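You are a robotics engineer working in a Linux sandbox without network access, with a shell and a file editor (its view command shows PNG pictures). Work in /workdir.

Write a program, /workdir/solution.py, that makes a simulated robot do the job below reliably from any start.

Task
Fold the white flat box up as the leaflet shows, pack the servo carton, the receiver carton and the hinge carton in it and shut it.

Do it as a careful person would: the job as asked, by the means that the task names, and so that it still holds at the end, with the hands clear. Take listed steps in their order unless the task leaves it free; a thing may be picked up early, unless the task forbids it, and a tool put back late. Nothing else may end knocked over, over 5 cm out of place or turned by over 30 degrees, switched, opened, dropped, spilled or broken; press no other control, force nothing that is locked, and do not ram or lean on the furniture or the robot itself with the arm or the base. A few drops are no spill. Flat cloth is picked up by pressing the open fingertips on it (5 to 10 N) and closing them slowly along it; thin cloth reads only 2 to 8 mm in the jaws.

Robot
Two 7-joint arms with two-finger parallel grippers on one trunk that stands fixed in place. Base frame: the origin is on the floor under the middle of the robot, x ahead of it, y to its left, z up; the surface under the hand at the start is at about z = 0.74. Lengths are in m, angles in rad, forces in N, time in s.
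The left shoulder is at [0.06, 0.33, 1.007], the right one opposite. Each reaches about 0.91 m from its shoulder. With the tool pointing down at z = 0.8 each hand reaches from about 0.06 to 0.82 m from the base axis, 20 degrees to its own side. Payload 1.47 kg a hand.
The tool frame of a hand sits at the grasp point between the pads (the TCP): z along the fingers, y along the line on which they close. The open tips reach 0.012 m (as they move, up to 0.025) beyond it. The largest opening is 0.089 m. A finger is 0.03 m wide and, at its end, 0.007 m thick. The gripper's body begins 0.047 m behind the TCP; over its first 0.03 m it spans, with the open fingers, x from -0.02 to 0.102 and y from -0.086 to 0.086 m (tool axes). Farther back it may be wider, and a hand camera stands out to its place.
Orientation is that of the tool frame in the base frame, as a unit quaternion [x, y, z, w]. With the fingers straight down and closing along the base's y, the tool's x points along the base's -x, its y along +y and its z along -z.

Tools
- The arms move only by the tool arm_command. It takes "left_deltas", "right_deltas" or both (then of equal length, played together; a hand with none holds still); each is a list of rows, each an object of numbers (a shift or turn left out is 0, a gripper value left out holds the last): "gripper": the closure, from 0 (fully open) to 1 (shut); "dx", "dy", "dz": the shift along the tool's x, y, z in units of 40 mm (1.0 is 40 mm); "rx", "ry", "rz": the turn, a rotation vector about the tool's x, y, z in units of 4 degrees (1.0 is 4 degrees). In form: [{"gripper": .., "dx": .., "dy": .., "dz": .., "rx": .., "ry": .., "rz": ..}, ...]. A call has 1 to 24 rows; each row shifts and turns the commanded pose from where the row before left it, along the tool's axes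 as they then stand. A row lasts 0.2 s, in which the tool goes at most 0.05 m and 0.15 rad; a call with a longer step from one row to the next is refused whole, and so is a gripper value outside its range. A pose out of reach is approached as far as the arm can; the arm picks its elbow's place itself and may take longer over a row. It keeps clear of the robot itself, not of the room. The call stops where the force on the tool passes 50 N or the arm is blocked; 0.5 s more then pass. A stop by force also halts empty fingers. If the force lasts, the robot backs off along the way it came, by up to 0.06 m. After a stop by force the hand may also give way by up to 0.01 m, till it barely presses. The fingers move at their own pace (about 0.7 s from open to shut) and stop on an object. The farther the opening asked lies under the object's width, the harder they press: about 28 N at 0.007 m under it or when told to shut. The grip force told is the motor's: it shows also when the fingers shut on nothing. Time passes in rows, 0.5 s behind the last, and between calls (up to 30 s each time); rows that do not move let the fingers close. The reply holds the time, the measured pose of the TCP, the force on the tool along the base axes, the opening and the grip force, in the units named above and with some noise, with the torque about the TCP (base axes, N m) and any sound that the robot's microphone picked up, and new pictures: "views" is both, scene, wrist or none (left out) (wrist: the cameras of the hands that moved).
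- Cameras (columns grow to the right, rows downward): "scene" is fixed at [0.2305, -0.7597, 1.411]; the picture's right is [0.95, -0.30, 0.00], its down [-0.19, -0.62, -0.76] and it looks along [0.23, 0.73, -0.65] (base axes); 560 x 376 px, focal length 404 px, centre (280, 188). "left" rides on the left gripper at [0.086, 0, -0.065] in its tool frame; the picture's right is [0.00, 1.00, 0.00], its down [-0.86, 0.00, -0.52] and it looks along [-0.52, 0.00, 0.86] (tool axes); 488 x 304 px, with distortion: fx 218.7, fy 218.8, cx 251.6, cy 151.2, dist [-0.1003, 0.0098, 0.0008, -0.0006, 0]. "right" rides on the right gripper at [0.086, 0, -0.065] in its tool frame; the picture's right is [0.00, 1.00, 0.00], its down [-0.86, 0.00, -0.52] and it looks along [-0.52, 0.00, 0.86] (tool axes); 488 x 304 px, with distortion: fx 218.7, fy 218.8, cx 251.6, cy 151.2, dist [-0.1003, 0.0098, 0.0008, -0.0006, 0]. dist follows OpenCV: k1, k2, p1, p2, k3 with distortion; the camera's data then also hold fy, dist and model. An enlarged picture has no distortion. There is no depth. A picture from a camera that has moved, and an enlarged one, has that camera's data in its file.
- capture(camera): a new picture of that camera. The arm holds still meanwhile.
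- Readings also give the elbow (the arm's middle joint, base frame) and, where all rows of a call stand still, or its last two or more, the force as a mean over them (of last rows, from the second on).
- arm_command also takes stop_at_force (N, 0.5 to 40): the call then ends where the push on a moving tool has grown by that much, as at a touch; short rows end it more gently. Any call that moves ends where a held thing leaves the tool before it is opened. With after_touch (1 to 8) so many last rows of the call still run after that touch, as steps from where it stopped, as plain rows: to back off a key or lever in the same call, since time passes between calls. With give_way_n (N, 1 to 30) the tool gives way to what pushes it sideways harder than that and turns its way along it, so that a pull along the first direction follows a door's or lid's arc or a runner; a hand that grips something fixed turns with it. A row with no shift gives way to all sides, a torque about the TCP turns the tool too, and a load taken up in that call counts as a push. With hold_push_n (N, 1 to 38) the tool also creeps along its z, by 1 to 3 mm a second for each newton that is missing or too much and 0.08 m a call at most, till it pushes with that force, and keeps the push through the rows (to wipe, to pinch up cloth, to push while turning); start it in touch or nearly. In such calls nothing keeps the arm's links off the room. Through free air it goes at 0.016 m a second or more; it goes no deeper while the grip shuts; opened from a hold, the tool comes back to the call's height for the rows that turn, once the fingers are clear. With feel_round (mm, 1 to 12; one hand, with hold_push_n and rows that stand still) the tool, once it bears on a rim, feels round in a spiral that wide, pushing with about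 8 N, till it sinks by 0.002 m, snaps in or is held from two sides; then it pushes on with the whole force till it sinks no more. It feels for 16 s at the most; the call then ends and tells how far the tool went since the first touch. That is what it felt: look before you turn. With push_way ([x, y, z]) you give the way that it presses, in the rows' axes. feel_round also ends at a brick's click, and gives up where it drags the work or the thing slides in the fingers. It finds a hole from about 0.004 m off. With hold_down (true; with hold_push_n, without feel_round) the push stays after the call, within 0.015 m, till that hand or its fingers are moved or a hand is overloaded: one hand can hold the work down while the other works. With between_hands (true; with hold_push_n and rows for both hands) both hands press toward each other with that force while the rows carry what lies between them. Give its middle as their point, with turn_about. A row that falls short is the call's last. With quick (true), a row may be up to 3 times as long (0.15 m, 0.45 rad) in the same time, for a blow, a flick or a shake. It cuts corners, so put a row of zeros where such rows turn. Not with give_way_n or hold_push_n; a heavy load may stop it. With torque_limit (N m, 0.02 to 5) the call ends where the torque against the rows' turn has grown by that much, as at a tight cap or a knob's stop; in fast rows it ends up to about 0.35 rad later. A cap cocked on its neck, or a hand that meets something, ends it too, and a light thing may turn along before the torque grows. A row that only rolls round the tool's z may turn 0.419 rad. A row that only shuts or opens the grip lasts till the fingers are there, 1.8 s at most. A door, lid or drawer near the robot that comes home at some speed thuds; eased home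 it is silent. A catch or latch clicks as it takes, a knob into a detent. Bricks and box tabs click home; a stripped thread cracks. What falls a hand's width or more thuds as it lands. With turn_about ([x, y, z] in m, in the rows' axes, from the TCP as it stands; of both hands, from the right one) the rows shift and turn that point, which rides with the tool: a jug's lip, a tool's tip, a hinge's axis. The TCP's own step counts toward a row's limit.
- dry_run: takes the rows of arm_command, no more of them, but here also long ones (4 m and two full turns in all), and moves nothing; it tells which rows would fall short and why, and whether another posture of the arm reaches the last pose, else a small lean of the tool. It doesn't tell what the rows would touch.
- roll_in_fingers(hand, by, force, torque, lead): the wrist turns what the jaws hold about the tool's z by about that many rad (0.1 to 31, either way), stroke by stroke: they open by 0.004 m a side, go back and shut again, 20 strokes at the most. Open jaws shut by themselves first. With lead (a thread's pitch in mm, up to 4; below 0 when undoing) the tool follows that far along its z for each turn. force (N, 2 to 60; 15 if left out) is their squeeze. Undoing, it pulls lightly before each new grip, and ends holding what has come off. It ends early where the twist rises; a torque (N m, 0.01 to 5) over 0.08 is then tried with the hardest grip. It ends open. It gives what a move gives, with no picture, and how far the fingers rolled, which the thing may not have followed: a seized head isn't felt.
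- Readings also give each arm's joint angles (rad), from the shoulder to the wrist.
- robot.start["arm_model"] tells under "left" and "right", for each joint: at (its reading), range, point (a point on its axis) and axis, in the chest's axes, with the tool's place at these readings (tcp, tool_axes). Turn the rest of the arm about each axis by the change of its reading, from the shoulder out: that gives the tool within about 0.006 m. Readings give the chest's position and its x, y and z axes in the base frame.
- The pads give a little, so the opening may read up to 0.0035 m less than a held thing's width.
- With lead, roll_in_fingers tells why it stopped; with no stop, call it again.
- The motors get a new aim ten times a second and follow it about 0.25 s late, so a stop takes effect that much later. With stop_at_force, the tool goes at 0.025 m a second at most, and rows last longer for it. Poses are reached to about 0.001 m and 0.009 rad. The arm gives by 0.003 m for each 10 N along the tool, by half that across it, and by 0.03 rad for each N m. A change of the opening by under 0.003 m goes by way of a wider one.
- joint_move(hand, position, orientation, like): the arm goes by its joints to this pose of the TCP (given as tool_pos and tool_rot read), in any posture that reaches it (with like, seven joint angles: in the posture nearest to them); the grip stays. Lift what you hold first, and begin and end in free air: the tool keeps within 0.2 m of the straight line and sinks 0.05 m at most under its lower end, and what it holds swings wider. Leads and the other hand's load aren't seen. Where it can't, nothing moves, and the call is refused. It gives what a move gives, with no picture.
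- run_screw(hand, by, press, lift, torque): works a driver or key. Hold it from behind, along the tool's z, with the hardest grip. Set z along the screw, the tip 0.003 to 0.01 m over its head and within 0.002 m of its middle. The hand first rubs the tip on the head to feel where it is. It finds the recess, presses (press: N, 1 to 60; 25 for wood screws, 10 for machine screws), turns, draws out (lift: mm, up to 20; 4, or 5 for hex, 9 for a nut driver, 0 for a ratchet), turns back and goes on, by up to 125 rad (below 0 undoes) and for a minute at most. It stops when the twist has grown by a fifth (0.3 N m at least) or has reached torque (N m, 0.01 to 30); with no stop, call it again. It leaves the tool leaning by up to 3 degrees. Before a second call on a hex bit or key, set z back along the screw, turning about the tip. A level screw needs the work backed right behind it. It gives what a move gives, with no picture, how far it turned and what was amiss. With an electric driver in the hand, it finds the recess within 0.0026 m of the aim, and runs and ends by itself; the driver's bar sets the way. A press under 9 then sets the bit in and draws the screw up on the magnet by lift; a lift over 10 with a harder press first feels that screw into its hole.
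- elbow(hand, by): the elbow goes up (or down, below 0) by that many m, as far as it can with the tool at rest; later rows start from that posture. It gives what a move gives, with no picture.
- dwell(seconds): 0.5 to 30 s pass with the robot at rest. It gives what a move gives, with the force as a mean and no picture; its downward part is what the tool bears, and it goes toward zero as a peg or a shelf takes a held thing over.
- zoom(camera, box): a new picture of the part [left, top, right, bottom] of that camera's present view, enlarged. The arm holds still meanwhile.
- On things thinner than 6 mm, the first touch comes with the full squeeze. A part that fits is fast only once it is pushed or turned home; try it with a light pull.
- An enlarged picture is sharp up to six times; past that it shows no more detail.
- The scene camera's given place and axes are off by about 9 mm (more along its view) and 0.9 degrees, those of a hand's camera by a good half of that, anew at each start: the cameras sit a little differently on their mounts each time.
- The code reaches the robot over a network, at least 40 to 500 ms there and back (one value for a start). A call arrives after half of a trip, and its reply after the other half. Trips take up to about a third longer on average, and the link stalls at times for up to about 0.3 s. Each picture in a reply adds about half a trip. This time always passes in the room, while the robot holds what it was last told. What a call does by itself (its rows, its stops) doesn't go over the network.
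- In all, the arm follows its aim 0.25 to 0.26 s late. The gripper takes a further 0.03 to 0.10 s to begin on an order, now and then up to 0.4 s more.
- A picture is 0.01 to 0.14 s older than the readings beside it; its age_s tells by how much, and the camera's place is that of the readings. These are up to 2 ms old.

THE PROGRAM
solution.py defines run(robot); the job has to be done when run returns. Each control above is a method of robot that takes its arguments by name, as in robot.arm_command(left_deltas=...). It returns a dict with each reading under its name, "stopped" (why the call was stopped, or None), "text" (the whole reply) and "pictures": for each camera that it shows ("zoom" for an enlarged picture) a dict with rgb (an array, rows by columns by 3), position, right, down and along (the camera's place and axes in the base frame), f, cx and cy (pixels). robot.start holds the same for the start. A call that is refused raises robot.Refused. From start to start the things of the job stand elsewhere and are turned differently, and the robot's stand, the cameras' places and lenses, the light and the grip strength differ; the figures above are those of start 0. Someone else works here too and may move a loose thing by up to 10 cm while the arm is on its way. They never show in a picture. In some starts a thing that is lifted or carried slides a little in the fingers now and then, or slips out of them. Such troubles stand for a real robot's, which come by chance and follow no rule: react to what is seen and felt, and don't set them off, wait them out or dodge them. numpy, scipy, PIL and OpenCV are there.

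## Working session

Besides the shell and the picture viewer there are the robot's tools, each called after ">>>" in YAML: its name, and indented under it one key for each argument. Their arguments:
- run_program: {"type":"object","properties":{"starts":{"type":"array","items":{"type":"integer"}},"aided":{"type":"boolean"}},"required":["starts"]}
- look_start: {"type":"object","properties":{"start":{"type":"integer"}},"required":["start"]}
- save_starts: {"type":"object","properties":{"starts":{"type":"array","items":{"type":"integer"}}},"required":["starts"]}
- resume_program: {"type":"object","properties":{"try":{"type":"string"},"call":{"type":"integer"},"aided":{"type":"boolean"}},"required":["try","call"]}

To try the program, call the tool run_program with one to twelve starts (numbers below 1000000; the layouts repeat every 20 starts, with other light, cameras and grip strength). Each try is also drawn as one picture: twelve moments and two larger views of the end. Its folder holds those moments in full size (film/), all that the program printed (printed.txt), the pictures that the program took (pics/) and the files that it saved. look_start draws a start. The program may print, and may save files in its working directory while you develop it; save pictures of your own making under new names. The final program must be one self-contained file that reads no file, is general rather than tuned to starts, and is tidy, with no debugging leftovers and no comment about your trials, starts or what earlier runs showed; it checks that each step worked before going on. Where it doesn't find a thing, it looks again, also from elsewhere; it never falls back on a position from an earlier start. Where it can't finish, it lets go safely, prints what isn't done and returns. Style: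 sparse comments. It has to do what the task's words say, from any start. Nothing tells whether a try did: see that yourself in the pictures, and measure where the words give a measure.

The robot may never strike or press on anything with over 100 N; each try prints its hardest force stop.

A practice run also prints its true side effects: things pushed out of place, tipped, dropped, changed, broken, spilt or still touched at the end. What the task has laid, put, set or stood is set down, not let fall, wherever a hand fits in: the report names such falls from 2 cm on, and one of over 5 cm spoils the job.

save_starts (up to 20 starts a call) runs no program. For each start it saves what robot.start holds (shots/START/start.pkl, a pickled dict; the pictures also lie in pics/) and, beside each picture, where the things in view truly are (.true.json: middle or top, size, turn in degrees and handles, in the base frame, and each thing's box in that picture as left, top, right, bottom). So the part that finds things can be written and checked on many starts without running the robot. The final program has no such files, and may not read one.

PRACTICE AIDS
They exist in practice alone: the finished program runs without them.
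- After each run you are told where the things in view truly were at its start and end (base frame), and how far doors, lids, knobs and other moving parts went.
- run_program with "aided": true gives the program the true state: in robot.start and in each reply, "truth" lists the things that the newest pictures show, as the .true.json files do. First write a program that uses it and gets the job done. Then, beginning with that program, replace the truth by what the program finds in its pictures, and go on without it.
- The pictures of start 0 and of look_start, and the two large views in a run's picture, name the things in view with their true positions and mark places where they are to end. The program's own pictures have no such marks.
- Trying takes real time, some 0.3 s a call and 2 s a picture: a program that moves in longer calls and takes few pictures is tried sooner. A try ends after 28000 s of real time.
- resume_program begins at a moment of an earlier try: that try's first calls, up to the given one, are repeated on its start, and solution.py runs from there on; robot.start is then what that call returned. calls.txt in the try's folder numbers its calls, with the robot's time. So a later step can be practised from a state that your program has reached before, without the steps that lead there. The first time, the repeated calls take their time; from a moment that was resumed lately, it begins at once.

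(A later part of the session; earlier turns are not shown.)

```bash
cd /workdir && ls src my && wc -l src/*.py && cat build.sh && cat src/r.py
```

```text
my:
c_job_035.py
catch.py
cs.py
cs2.py
cs3.py
cs4.py
cs5.py
data.py
e1.py
e2.py
e3.py
e4.py
e5.py
e6.py
ev.py
ev2.py
ev3.py
ev4.py
layouts.py
lib0.py
m.png
m2.png
mont.py
outline.py
plan_check.py
r_whole.py
resid.py
scenes0.png
scenes1.png
stiff.py
stiff2.py
stiff3.py
v1.py

src:
a_motion.py
b_vision.py
c_job.py
old_debug.py
old_job.py
old_motion.py
r.py
r10.py
r2.py
r23.py
r3.py
r4.py
r5.py
r6.py
r7.py
r8.py
r9.py
x1.py
x2.py
z_debug.py
z_truth.py
   240 src/a_motion.py
   365 src/b_vision.py
   637 src/c_job.py
    62 src/old_debug.py
   416 src/old_job.py
   224 src/old_motion.py
    10 src/r.py
    20 src/r10.py
    20 src/r2.py
    50 src/r23.py
    28 src/r3.py
    19 src/r4.py
    13 src/r5.py
    13 src/r6.py
    23 src/r7.py
    38 src/r8.py
    16 src/r9.py
    87 src/x1.py
    90 src/x2.py
   110 src/z_debug.py
    47 src/z_truth.py
  2528 total
#!/bin/bash
cd /workdir
if [ "$1" = final ]; then cat src/a_motion.py src/b_vision.py src/c_job.py | grep -v 'view.debug' > solution.py
else cat src/a_motion.py src/b_vision.py src/c_job.py src/z_debug.py src/r.py > solution.py; fi
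python3 -m py_compile solution.py
def run(robot):
    j = restore(robot, '045_start7', 44); rig = j.rig
    c = Crease(j, (-96.5, 32), 180, -90)
    rig.travel('right', c.pad(43.5, 0))
    print(rig.reply['right_joint angles'], rig.reply['right_elbow'], [x['range'] for x in robot.start.get('arm_model', {}).get('right', {}).get('joints', [])] if 'arm_model' in robot.start else '')
    rig.move('right', c.pad(61.5, 40), c.pad(60.5, 5))
    rig.feel('right', c.pad(59.5, -.5))
    for d in (-3, -1, 1, 3, 5, 7, 9, 11, 13):
        rig.feel('right', c.pad(53.5 - d, -.5 + .3 * max(d - 1, 0)), stride=3)
        print(d, rig.reply['right_joint angles'], rig.pose('right').tip - rig.aim['right'].tip, rig.force('left'))
```

```bash
cd /workdir && cat src/a_motion.py
```

```text
"""Folds a flat mailer box, packs three cartons into it and shuts it.

Lengths are in mm, angles in degrees, forces in N. The box frame lies on the table under the
middle of the box's floor: y points to the front wall, x to the side that is far from the robot.
"""
import re
from contextlib import suppress
from functools import partial

import cv2
import numpy as np
from scipy.optimize import least_squares
from scipy.spatial.transform import Rotation

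HANDS = ("left", "right")
X, Y, Z = np.eye(3)
OPEN = 88.6
TABLE = 740.0
SHOULDER = {"left": np.array([60.0, 330.0, 0.0]), "right": np.array([60.0, -330.0, 0.0])}


class Failed(Exception):
    pass


def sin(a):
    return np.sin(np.radians(a))


def cos(a):
    return np.cos(np.radians(a))


def vec(*v):
    return np.array(v, float)


def turn(axis, angle):
    return Rotation.from_rotvec(np.radians(angle) * np.asarray(axis, float)).as_matrix()


def heading(angle):
    return vec(cos(angle), sin(angle), 0)


def steps(a, b, size):
    """Values after a, up to b, at most size apart."""
    return np.linspace(a, b, int(np.ceil(abs(b - a) / size - 1e-9)) + 1)[1:]


def stance(camera, lean=0.0, toward=0.0):
    """Fingers down, the camera on the given heading, the wrist leaning toward another."""
    return turn(np.cross(Z, heading(toward)), lean) @ turn(Z, camera) @ np.diag([1.0, -1.0, -1.0])


def tip_reach(gap):
    """How far the fingertips stand beyond the TCP; the fingers swing on 55 mm links."""
    return np.sqrt(55.0 ** 2 - (gap / 2 - 9) ** 2) - 29.95


def outward(hand, point):
    """The level direction from the hand's shoulder to a point."""
    way = (point - SHOULDER[hand]) * (X + Y)
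    return way / np.linalg.norm(way)


class Pose:
    """A hand's place, given by the point midway between its fingertips."""

    def __init__(self, tip, axes, gap):
        self.tip, self.axes, self.gap = np.array(tip, float), axes, gap

    @property
    def tcp(self):
        return self.tip - tip_reach(self.gap) * self.axes[:, 2]

    def moved(self, by):
        return Pose(self.tip + by, self.axes, self.gap)

    def at_height(self, z):
        return self.moved(Z * (TABLE + z - self.tip[2]))

    def with_gap(self, gap):
        return Pose(self.tip, self.axes, gap)

    def toward(self, other, stride, least=1):
        spin = Rotation.from_matrix(self.axes.T @ other.axes).as_rotvec()
        way = max(np.linalg.norm(other.tip - self.tip), np.linalg.norm(other.tcp - self.tcp))
        n = max(least, int(np.ceil(max(way / stride, np.degrees(np.linalg.norm(spin)) / 7) - 1e-6)))
        return [Pose(self.tip + (other.tip - self.tip) * k / n,
                     self.axes @ Rotation.from_rotvec(spin * k / n).as_matrix(), other.gap)
                for k in range(1, n + 1)]


class Rig:
    """Moves the hands by absolute poses."""

    def __init__(self, robot):
        self.robot = robot
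        self.reply = robot.start
        self.clicks = 0
        self.laden = False
        self.aim = {hand: self.pose(hand) for hand in HANDS}

    def call(self, control, **arguments):
        """Runs a control and tells why it was stopped, if it was."""
        self.reply = getattr(self.robot, control)(**arguments)
        self.clicks += sum(line.count("click") for line in self.reply["text"].splitlines() if line.startswith("heard"))
        if self.reply["stopped"]:
            self.aim = {hand: self.pose(hand) for hand in HANDS}
        return self.reply["stopped"]

    def pose(self, hand):
        axes = Rotation.from_quat(self.reply[hand + "_tool_rot"]).as_matrix()
        gap = float(np.clip(1000 * self.reply[hand + "_finger_gap"], 0, OPEN))
        return Pose(1000 * vec(*self.reply[hand + "_tool_pos"]) + tip_reach(gap) * axes[:, 2], axes, gap)

    def force(self, hand):
        return vec(*self.reply.get(hand + "_mean force", self.reply[hand + "_wrist_force"]))

    def rows(self, hand, poses):
        rows, last = [], self.aim[hand]
        for pose in poses:
            shift = last.axes.T @ (pose.tcp - last.tcp) / 40
            spin = Rotation.from_matrix(last.axes.T @ pose.axes).as_rotvec(degrees=True) / 4
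            row = dict(zip(("dx", "dy", "dz", "rx", "ry", "rz"), np.r_[shift, spin].round(7).tolist()))
            if pose.gap != last.gap:
                row["gripper"] = float(np.clip(1 - pose.gap / OPEN, 0, 1))
            rows.append(row)
            last = pose
        return rows

    def play(self, paths, resumes=3):
        """Plays one pose a row. Raises Failed where an arm is stopped or falls short."""
        n = max(map(len, paths.values()))
        paths = {hand: path + [path[-1]] * (n - len(path)) for hand, path in paths.items()}
        while n:
            size, before = int(np.ceil(n / np.ceil(n / 24))), dict(self.aim)
            rows = {hand + "_deltas": self.rows(hand, path[:size]) for hand, path in paths.items()}
            stopped, text = self.call("arm_command", **rows), self.reply["text"]
            if stopped and (self.laden or not resumes or "left the tool" not in text):
                raise Failed(f"an arm was stopped: {stopped}")
            if stopped:
                # Card that slides off one of two fingers ends the call, and both arms go slack.
                done = int(re.search(r"row (\d+)", f"{text} row {size}").group(1)) - 1
                rest = {hand: paths.get(hand, [before[hand]] * n)[done:] for hand in HANDS}
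                self.play({hand: self.path(hand, path[:1], 6.0) for hand, path in rest.items()}, resumes - 1)
                return self.play(rest, resumes - 1)
            for hand, path in paths.items():
                self.aim[hand] = path[size - 1]
            for hand, path in paths.items():
                if hand + " hand out of reach" in text:
                    self.aim[hand] = self.pose(hand)
                    if np.linalg.norm(self.aim[hand].tip - path[size - 1].tip) > 8:
                        raise Failed(f"the {hand} hand fell short")
            paths, n = {hand: path[size:] for hand, path in paths.items()}, n - size

    def path(self, hand, poses, stride):
        path = [self.aim[hand]]
        for pose in poses:
            path += path[-1].toward(pose, stride)
        return path[1:]

    def move(self, hand, *poses, stride=25.0, still=0):
        path = self.path(hand, poses, stride)
        self.play({hand: path + [path[-1]] * still})

    def together(self, *pairs, stride=25.0, still=0):
        """Moves both hands in step."""
        paths = {hand: [self.aim[hand]] for hand in HANDS}
        for pair in pairs:
            n = max(len(paths[hand][-1].toward(pair[hand], stride)) for hand in HANDS)
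            for hand, path in paths.items():
                path += path[-1].toward(pair[hand], stride, n)
        self.play({hand: path[1:] + [path[-1]] * still for hand, path in paths.items()})

    def feel(self, hand, *poses, stride=4.0):
        """Moves, then gives the mean force on the tool."""
        self.move(hand, *poses, stride=stride, still=3)
        return self.force(hand)

    def grope(self, hand, pose):
        """Goes slowly toward the pose, and stops at a touch."""
        if not self.call("arm_command", stop_at_force=4, **{hand + "_deltas": self.rows(hand, self.path(hand, [pose], 2.5))}):
            self.aim[hand] = pose

    def wait(self, seconds):
        self.call("dwell", seconds=seconds)

    def jump(self, hand, pose):
        """Goes there by the joints, with the elbow up."""
        side = np.sign(SHOULDER[hand][1])
        out = outward(hand, pose.tip)
        base = -side * np.arctan2(out[1], out[0])
        wrist = (base + side * np.arctan2(pose.axes[1, 0], pose.axes[0, 0]) + np.pi) % (2 * np.pi) - np.pi
        if abs(pose.gap - self.aim[hand].gap) > 0.5:
            self.move(hand, self.aim[hand].with_gap(pose.gap))
        self.call("joint_move", hand=hand, position=(pose.tcp / 1000).tolist(),
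                  orientation=Rotation.from_matrix(pose.axes).as_quat().tolist(),
                  like=[float(base), 0.2, 0.0, 2.1, 0.0, 0.9, float(wrist)])
        if self.reply["stopped"]:
            raise Failed(f"an arm was stopped: {self.reply['stopped']}")
        self.aim[hand] = pose

    def rise(self, hand, height=110.0):
        """Takes the load off the hand and lifts it."""
        now = self.pose(hand)
        if now.tip[2] < TABLE + height - 5:
            now = now.with_gap(min(OPEN, self.aim[hand].gap + 12))
            self.move(hand, now, now.moved(6 * Z), now.at_height(height))

    def withdraw(self, hand):
        """Lets go, and draws the fingers out from whatever they are in or under."""
        now = self.pose(hand)
        now = now.with_gap(min(OPEN, now.gap + 14))
        self.move(hand, now, stride=8, still=2)
        if now.tip[2] < TABLE + 200:
            self.move(hand, now.moved(-70 * now.axes[:, 2]), stride=12)
        self.rise(hand, 280)

    def travel(self, hand, pose, height=110.0):
        """Goes to a place above the pose."""
        self.rise(hand, height)
        pose = pose.at_height(max(height, pose.tip[2] - TABLE))
        try:
            self.jump(hand, pose)
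        except self.robot.Refused:
            self.move(hand, pose)

    def press(self, hand, pose, force):
        """Comes down to the pose, where the hand should touch, and presses straight down."""
        way = -0.4 * outward(hand, pose.tip) - Z
        push = self.feel(hand, pose, pose.moved(5 * way), stride=6)
        for _ in range(7):
            if abs(push[2] - force) < 3:
                return
            give = np.clip((self.pose(hand).tcp - self.aim[hand].tcp)[2] / max(push[2], 1), 0.15, 0.7)
            depth = np.clip((force - push[2]) * give, -6, 10 if push[2] > 3 else 4)
            push = self.feel(hand, self.aim[hand].moved(depth * way + 0.4 * push * (X + Y)))
        raise Failed(f"the {hand} hand found nothing firm to press on")
```

```bash
cd /workdir && cat src/b_vision.py
```

```text
# Size; hue, its leeway and the depth of colour.
CARTONS = {"servo": ((56, 36, 20), (20, 9, 0.2)),
           "receiver": ((58, 36, 18), (179, 20, 0.1)),
           "hinge": ((52, 32, 18), (276, 20, 0.1))}


def lattice(xs, ys):
    return np.array([(x, y, 0) for y in ys for x in xs], float)


def mirrored(*half):
    return [*half, *[(-x, y) for x, y in half[::-1]]]


def cut_pattern():
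    """For each panel: its parent, the heading and distance of its crease, and its flat outline."""
    panels = {
        "floor": (None, 0, 0, mirrored((96.5, -81.7), (96.5, 81.7))),
        "front": ("floor", 90, 81.7, mirrored((97.8, 81.7), (97.8, 134.7))),
        "top": ("front", 90, 134.7, mirrored((93.5, 134.7), (93.5, 141.4))),
        "inner": ("top", 90, 141.4, mirrored((93.5, 141.4), (91, 192), (70, 192), (68, 195), (35, 195), (33, 192))),
        "back": ("floor", -90, 81.7, mirrored((97, -134.5), (97, -81.7))),
        "lid": ("back", -90, 134.5, mirrored((92.6, -287.4), (92.6, -134.5))),
        "flap": ("lid", -90, 287.4, mirrored((76, -331.7), (88, -287.4)))}
    side = np.array([(96.5, -78.3), (149.8, -78.3), (149.8, 78.3), (96.5, 78.3)])
    ear = np.array([(99.3, 78.3), (148, 78.3), (148, 118), (137.5, 138), (99.3, 138)])
    wing = np.array([(92.6, -282.2), (137.5, -264.2), (137.5, -190.5), (128, -172.3), (119, -158.7), (110, -149.2),
                     (101, -143.4), (92.6, -141.5)])
    for sx in (-1, 1):
        panels["side", sx] = ("floor", 90 - 90 * sx, 96.5, (side * (sx, 1))[::sx])
        panels["wing", sx] = ("lid", 90 - 90 * sx, 92.6, (wing * (sx, 1))[::sx])
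        for sy in (-1, 1):
            panels["ear", sx, sy] = (("side", sx), 90 * sy, 78.3, (ear * (sx, sy))[::sx * sy])
    return panels


class Box:
    """Where the box lies, and how far each crease is bent."""

    def __init__(self):
        self.panels = cut_pattern()
        self.origin, self.yaw = vec(0, 0, TABLE), 0.0
        self.bend = dict.fromkeys(self.panels, 0.0)
        self.slack = dict.fromkeys(self.panels, 0.2)
        self.sheet = np.full((1400, 1400), 255, np.uint8)
        rim = []
        for k, (*_, outline) in enumerate(self.panels.values()):
            corners = np.c_[outline, np.zeros(len(outline))]
            cv2.fillPoly(self.sheet, [np.round(2 * corners[:, :2] + 700).astype(np.int32)], k)
            for a, b in zip(corners, np.roll(corners, -1, 0)):
                length = np.linalg.norm(b - a)
                n = int(length / 5)
                rim += [(k, a + (b - a) * (i + 0.5) / n, np.cross(b - a, Z) / length) for i in range(n)]
        self.owner, self.rim, self.outward = map(np.array, zip(*rim))
        self.cut = self.panel_at(self.rim + self.outward) == 255

    @property
    def axes(self):
        return turn(Z, self.yaw)

    def place(self, point):
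        return self.origin + point @ self.axes.T

    def local(self, point):
        return (point - self.origin) @ self.axes

    def room(self, points):
        """How far inside the walls the points are."""
        return np.min(vec(96.5, 78) - np.abs(self.local(points)[..., :2]), -1)

    def expect(self, panel, bend, slack=12.0):
        self.bend[panel], self.slack[panel] = bend, slack

    def panel_at(self, flat):
        cell = np.clip(np.round(2 * flat[:, :2] + 700), 0, 1399).astype(int)
        return self.sheet[cell[:, 1], cell[:, 0]]

    @property
    def state(self):
        return np.r_[self.origin[:2], self.yaw, list(self.bend.values())]

    @state.setter
    def state(self, values):
        self.origin, self.yaw = vec(*values[:2], TABLE), values[2]
        self.bend = dict(zip(self.panels, values[3:]))

    def frames(self, state):
        """The rotations and shifts that take the panels from the flat pattern into the room."""
        frames = {"floor": (turn(Z, state[2]), vec(*state[:2], TABLE + 1.5))}
        for (name, (parent, out, distance, _)), bend in zip(self.panels.items(), state[3:]):
            if parent:
                axes, shift = frames[parent]
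                bent = axes @ turn(heading(out - 90), bend)
                frames[name] = bent, shift + (axes - bent) @ heading(out) * distance
        return [np.array(part) for part in zip(*frames.values())]

    def in_room(self, state, owner, flat):
        axes, shift = (part[owner] for part in self.frames(state))
        return np.einsum("nij,nj->ni", axes, flat) + shift

    def nearest_card(self, eye, points):
        """How far toward each rim point, as a fraction, a ray first meets another panel."""
        nearest = np.full(len(points), np.inf)
        for k, (axes, shift) in enumerate(zip(*self.frames(self.state))):
            start, rays = (eye - shift) @ axes, (points - eye) @ axes
            share = -start[2] / (rays[:, 2] + 1e-9)
            hit = (self.panel_at(start + share[:, None] * rays) == k) & (share > 0) & (self.owner != k)
            nearest[hit] = np.minimum(nearest, share)[hit]
        return nearest

    def edges(self, eye):
        """What shows from there: the outline against the table, and raised cut edges seen face on.

        Gives each point's panel, its flat place, the direction across the edge and its kind."""
        axes = self.frames(self.state)[0][self.owner]
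        points = self.in_room(self.state, self.owner, self.rim)
        sight = np.einsum("nji,nj->ni", axes, points - eye)
        ahead = np.sum(sight * self.outward, 1)
        across = (self.outward * sight[:, 2:] - Z * ahead[:, None]) * np.sign(sight[:, 2:])
        across /= np.linalg.norm(across, axis=1, keepdims=True) + 1e-9
        aside = np.einsum("nij,nj->ni", axes, across)
        outline = np.all([np.isinf(self.nearest_card(eye, points + d * aside)) for d in (1.0, 3.5, 7.0)], 0)
        ridge = (self.cut & (ahead < 0) & (np.abs(across[:, 2]) > 0.65) & (points[:, 2] > TABLE + 10)
                 & (self.nearest_card(eye, points) > 0.997))
        brink = self.rim + 1.5 * np.where(self.cut[:, None], Z * np.sign(across), across)
        index = np.r_[np.flatnonzero(outline), np.flatnonzero(ridge)]
        return (self.owner[index], np.vstack([brink[outline], self.rim[ridge]]), aside[index],
                np.arange(len(index)) >= outline.sum())


class Carton:
    def __init__(self, centre, yaw, size):
        self.centre, self.yaw, self.size = centre, yaw, size

    def corners(self):
        signs = np.array(list(np.ndindex(2, 2, 2))) - 0.5
        return self.centre + (signs * self.size) @ turn(Z, self.yaw).T

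    def distance(self, points):
        beyond = np.abs((points - self.centre) @ turn(Z, self.yaw)) - vec(*self.size) / 2
        return np.linalg.norm(np.maximum(beyond[:, :2], 0), axis=1).min()


class View:
    """A picture from a hand's camera. Card is warmer in colour than the table, however it is lit."""

    def __init__(self, hand, picture, mount, table=None):
        self.hand, self.picture, self.mount = hand, picture, mount
        self.position = 1000 * vec(*picture["position"])
        self.axes = np.array([picture[key] for key in ("right", "down", "along")], float).T
        rgb = cv2.GaussianBlur(np.asarray(picture["rgb"], "f4"), (0, 0), 0.8) + 2
        warmth, light = np.log(rgb[..., 0] / rgb[..., 2]), rgb.max(2)
        if table is None:
            lit = light > 0.4 * np.percentile(light, 90)
            level = np.percentile(warmth[lit], 10)
            for _ in range(4):
                near = lit & (np.abs(warmth - level) < 0.045)
                level = np.median(warmth[near])
            table = np.median(rgb[near] / light[near, None], 0) * np.median(light[near])
        self.table = table
        warmth -= np.log(table[0] / table[2])
        self.warmth = np.where(light > 248, np.maximum(warmth, 0.15), warmth)
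        self.light = light / table.max()
        self.hue, self.saturation, _ = cv2.split(cv2.cvtColor(rgb / table, cv2.COLOR_RGB2HSV))

    @property
    def eye(self):
        return self.position + self.axes @ self.mount[:3]

    def project(self, points, mount=None):
        mount, lens = self.mount if mount is None else mount, self.picture
        local = ((points - self.position) @ self.axes - mount[:3]) @ turn(mount[3:], 1)
        depth = np.maximum(local[..., 2], 1)
        x, y = local[..., 0] / depth, local[..., 1] / depth
        k1, k2, p1, p2, k3 = lens.get("dist", np.zeros(5))
        r2 = x * x + y * y
        gain = 1 + r2 * (k1 + r2 * (k2 + r2 * k3)) + 2 * (p1 * y + p2 * x)
        return np.stack([lens["cx"] + lens["f"] * (x * gain + p2 * r2),
                         lens["cy"] + lens.get("fy", lens["f"]) * (y * gain + p1 * r2)], -1)

    def ground(self, pixel, z):
        """The point at this height that shows at the pixel."""
        sight = self.axes @ vec(pixel[0] - self.picture["cx"], pixel[1] - self.picture["cy"], self.picture["f"])
        guess = self.eye + sight * (z - self.eye[2]) / min(sight[2], -30)
        return vec(*least_squares(lambda p: self.project(vec(*p, z)) - pixel, guess[:2]).x, z)

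    def patches(self, hue, leeway, palest):
        """The convex outlines of the patches of one colour. Glare makes a colour pale but bright."""
        depth = (self.saturation * np.clip(self.light / 1.5, 0.45, 1)
                 * (np.abs(self.hue - hue) < leeway) * (self.light > 0.2))
        for mask in (depth > palest + 0.12, depth > palest, (depth > palest) | (self.light > 1.4)):
            mask = cv2.morphologyEx(cv2.medianBlur(mask.astype("u1"), 3), cv2.MORPH_CLOSE, np.ones((5, 5)))
            for contour in cv2.findContours(mask, cv2.RETR_EXTERNAL, cv2.CHAIN_APPROX_SIMPLE)[0]:
                hull = cv2.convexHull(contour)[:, 0]
                if cv2.contourArea(hull) < 80 or hull.min() < 2 or np.any(hull.max(0) + 3 > mask.shape[::-1]):
                    continue
                core, body, halo = (cv2.fillConvexPoly(0 * mask, (k * hull + (1 - k) * hull.mean(0)).astype("i4"), 1) > 0
                                    for k in (0.6, 1.15, 1.5))
                light, saturation = self.light[core], self.saturation[core]
                hole = (light < 0.5 * np.percentile(light, 70)) & (saturation < 0.8 * np.percentile(saturation, 70))
                wood = (np.abs(self.hue - hue) < 20) & (self.saturation > 0.3) & (self.light > 0.25)
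                if (hole.mean() < 0.015 and wood[halo & ~body].mean() < 0.25
                        and np.all(np.percentile(depth[body], (75, 97)) > (palest, palest + 0.08))):
                    yield hull

    @staticmethod
    def sample(image, pixels):
        return cv2.remap(image, np.clip(pixels, -9, 9999).astype("f4"), None, cv2.INTER_LINEAR, borderValue=np.nan)

    def search(self, pixels, normals, ridge, reach):
        """How far along each normal the edge really lies, and whether the place is open to view."""
        offsets = np.arange(-reach - 5, reach + 6)
        lines = pixels[:, None] + offsets[:, None] * normals[:, None]
        along = normals[:, None, ::-1] * (1, -1)
        warmth, light = (np.mean([self.sample(image, lines + d * along) for d in (-1.5, 0, 1.5)], 0)
                         for image in (self.warmth, self.light))

        def at(values, d):
            return values[:, 4 + d:values.shape[1] - 4 + d]

        glow = warmth * light
        step = (at(glow, -1) - at(glow, 1)) / at(light, -3)
        is_step = ((at(warmth, -3) > at(warmth, 3) + 0.06) & (at(warmth, 3) < 0.11) & (at(warmth, -3) > 0.07)
                   & (at(warmth, 3) > -0.1) & (at(light, -4) > 0.45))
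        crest = at(warmth, 0) - np.maximum(at(warmth, -4), at(warmth, 4))
        is_crest = (crest > 0.04) & (at(warmth, 0) > 0.2) & (np.minimum(at(light, -4), at(light, 4)) > 0.3)
        shape = np.where(ridge[:, None], at(warmth, 0), at(glow, -1) - at(glow, 1))
        strength = np.where(ridge[:, None], crest * is_crest, step * is_step)[:, 1:-1]
        before, here, after = shape[:, :-2], shape[:, 1:-1], shape[:, 2:]
        with np.errstate(all="ignore"):
            place = offsets[5:-5] + 0.5 * (before - after) / (before - 2 * here + after)
        peak = (here > before) & (here >= after) & (strength > 0.015)
        score = np.where(peak, np.minimum(strength, 0.1) / (1 + (2 * offsets[5:-5] / reach) ** 2), 0)
        best = np.arange(len(pixels)), score.argmax(1)
        return np.where(score[best] > 0, place[best], np.nan), light[:, reach + 1:reach + 10].min(1) > 0.42


class Eyes:
    """Keeps the box's model in line with what the hands' cameras show, and finds the cartons."""

    def __init__(self, robot, box):
        self.robot, self.box = robot, box
        self.mounts = {hand: np.zeros(6) for hand in HANDS}
        self.tables, self.doubt = {}, {}

    def view(self, hand, picture):
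        view = View(hand, picture, self.mounts[hand], self.tables.get(hand))
        self.tables[hand] = view.table
        return view

    def look(self, hand):
        return self.view(hand, self.robot.capture(camera=hand)["pictures"][hand])

    def scan(self, view):
        """Tries the box's outline at every place and turn in front of the robot."""
        box = self.box
        box.origin, box.yaw = TABLE * Z, 0.0
        owner, flat, aside, ridge = box.edges(view.eye)
        points, aside = (box.in_room(box.state, owner, flat) - box.origin)[~ridge][::4], aside[~ridge][::4]
        card = cv2.blur(((view.warmth > 0.07) & (view.light > 0.55)).astype("f4"), (3, 3))
        grid = box.origin + lattice(range(260, 640, 10), range(-380, 140, 10))[:, None]
        best = -np.inf, box.origin, box.yaw
        for yaw in range(-45, 46, 3):
            inside, outside = (np.nan_to_num(view.sample(card, view.project(grid + (points + d * aside) @ turn(Z, yaw).T)),
                                             nan=float(d > 0)) for d in (-8, 8))
            score = np.sum(inside * (1 - outside), 1)
            if score.max() > best[0]:
                best = score.max(), grid[score.argmax(), 0], yaw
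        _, box.origin, box.yaw = best

    def track(self, view, panel=None, drift=5.0):
        """Fits the box, trying other bends of the panel if need be. False if the box is not there."""
        box, before = self.box, self.box.state
        best = self.fit([view], drift) + 0.03, box.state, self.doubt
        if panel and self.doubt[panel] > 3:
            for bend in range(0, 121, 20):
                box.state = before
                box.bend[panel] = bend
                best = max(best, (self.fit([view], drift), box.state, self.doubt), key=lambda fit: fit[0])
        share, box.state, self.doubt = best
        if share < 0.48:
            box.state = before
            return False
        for name in box.panels:
            if self.doubt[name] < 3:
                box.slack[name] = min(box.slack[name], 4.0)
        return True

    def fit(self, views, drift=5.0, calibrate=False):
        """Fits the box, and if asked the cameras' mounts. Gives the share of its edges that were found."""
        box, n = self.box, len(self.box.state)
        prior = np.r_[box.state, np.zeros(12)]
        spread = np.r_[drift, drift, drift / 3, list(box.slack.values()), np.tile([5, 5, 8, 0.6, 0.6, 0.6], 2) * calibrate]
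        free, values = np.flatnonzero(spread > 0.25), np.r_[box.state, *self.mounts.values()]

        def misses(values):
            mounts = dict(zip(HANDS, values[n:].reshape(2, 6)))
            return np.concatenate([np.sum((view.project(box.in_room(values[:n], *model), mounts[view.hand]) - target) * normal, 1)
                                   for view, model, target, normal in matches])

        for reach in (26, 18, 12, 7, 4, 4):
            matches, open_to_view = [], []
            for view in views:
                owner, flat, aside, ridge = box.edges(view.eye)
                spots = box.in_room(values[:n], owner, flat)
                pixels = view.project(spots)
                along = view.project(spots + np.cross(aside, spots - view.eye) / 300) - pixels
                normals = along[:, ::-1] * (-1, 1) / (np.linalg.norm(along, axis=1, keepdims=True) + 1e-9)
                offset, clear = view.search(pixels, normals, ridge, reach)
                seen = np.isfinite(offset)
                matches.append((view, (owner[seen], flat[seen]), (pixels + offset[:, None] * normals)[seen], normals[seen]))
                open_to_view.append(seen | clear)
                view.debug = pixels, normals, offset, clear, ridge, owner, flat, spots
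            miss = misses(values)
            slopes = np.stack([(misses(values + 0.01 * np.eye(len(values))[k]) - miss) / 0.01 for k in free], 1)
            change, stiff = np.zeros(len(free)), np.diag(spread[free] ** -2.0)
            for width in np.geomspace(reach / 2, max(reach / 6, 0.8), 6):
                weight = 0.25 / (1 + ((miss + slopes @ change) / width) ** 2) ** 2
                normal = slopes.T @ (weight[:, None] * slopes) + stiff
                change = np.linalg.solve(normal, stiff @ (prior - values)[free] - slopes.T @ (weight * miss))
            values[free] += change
            box.state = values[:n]
            for hand, mount in zip(HANDS, values[n:].reshape(2, 6)):
                self.mounts[hand][:] = mount
        spread[free] = np.sqrt(np.diag(np.linalg.inv(normal)))
        self.doubt = dict(zip(["x", "y", "yaw", *box.panels], spread))
        found = np.sum(np.abs(miss + slopes @ change) < 2)
        return found / max(np.concatenate(open_to_view).sum(), 40)

    def match_carton(self, view, hull, size):
        """The carton, lying on the face given by its size, whose outline is most like the hull, and the misfit."""
        def carton(p):
            return Carton(vec(*p[:2], middle[2]), p[2], size)

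        def misses(p):
            return (view.project(carton(p).corners()) @ ways).max(0) - (hull @ ways).max(0)

        ways = np.array([heading(a)[:2] for a in range(0, 360, 15)]).T
        middle = view.ground(hull.mean(0), TABLE + size[2] / 2)
        middle[2] += 3 * (self.box.room(middle) > 0)
        yaw = min(range(0, 180, 15), key=lambda yaw: np.ptp(misses((*middle[:2], yaw)).reshape(2, -1).sum(0)))
        best = least_squares(misses, (*middle[:2], yaw), loss="soft_l1", max_nfev=15)
        return np.sqrt(np.mean(best.fun ** 2)) * np.linalg.norm(middle - view.eye) / view.picture["f"], carton(best.x)

    def find_carton(self, view, name):
        (length, width, height), colour = CARTONS[name]
        fits = [(5.0, None)]
        for hull in view.patches(*colour):
            for size, handicap in ((length, width, height), 0), ((length, height, width), 1.5):
                misfit, carton = self.match_carton(view, hull, size)
                fits.append((misfit + handicap, carton))
        return min(fits, key=lambda fit: fit[0])[1]

    @staticmethod
    def table_edge(views):
        """How far ahead the dark floor gives way to the table."""
        xs = np.arange(120, 360, 4)
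        grid = lattice(xs, range(-400, 500, 10)).reshape(-1, len(xs), 3) + TABLE * Z
        votes = 0
        for view in views:
            floor, table = (view.project(grid + d * X) for d in (2, 18))
            votes += np.sum((view.sample(view.light, floor) < 0.7) & (np.abs(view.sample(view.light, table) - 1) < 0.2), 0)
        return xs[np.convolve(votes, np.ones(4), "same").argmax()]
```

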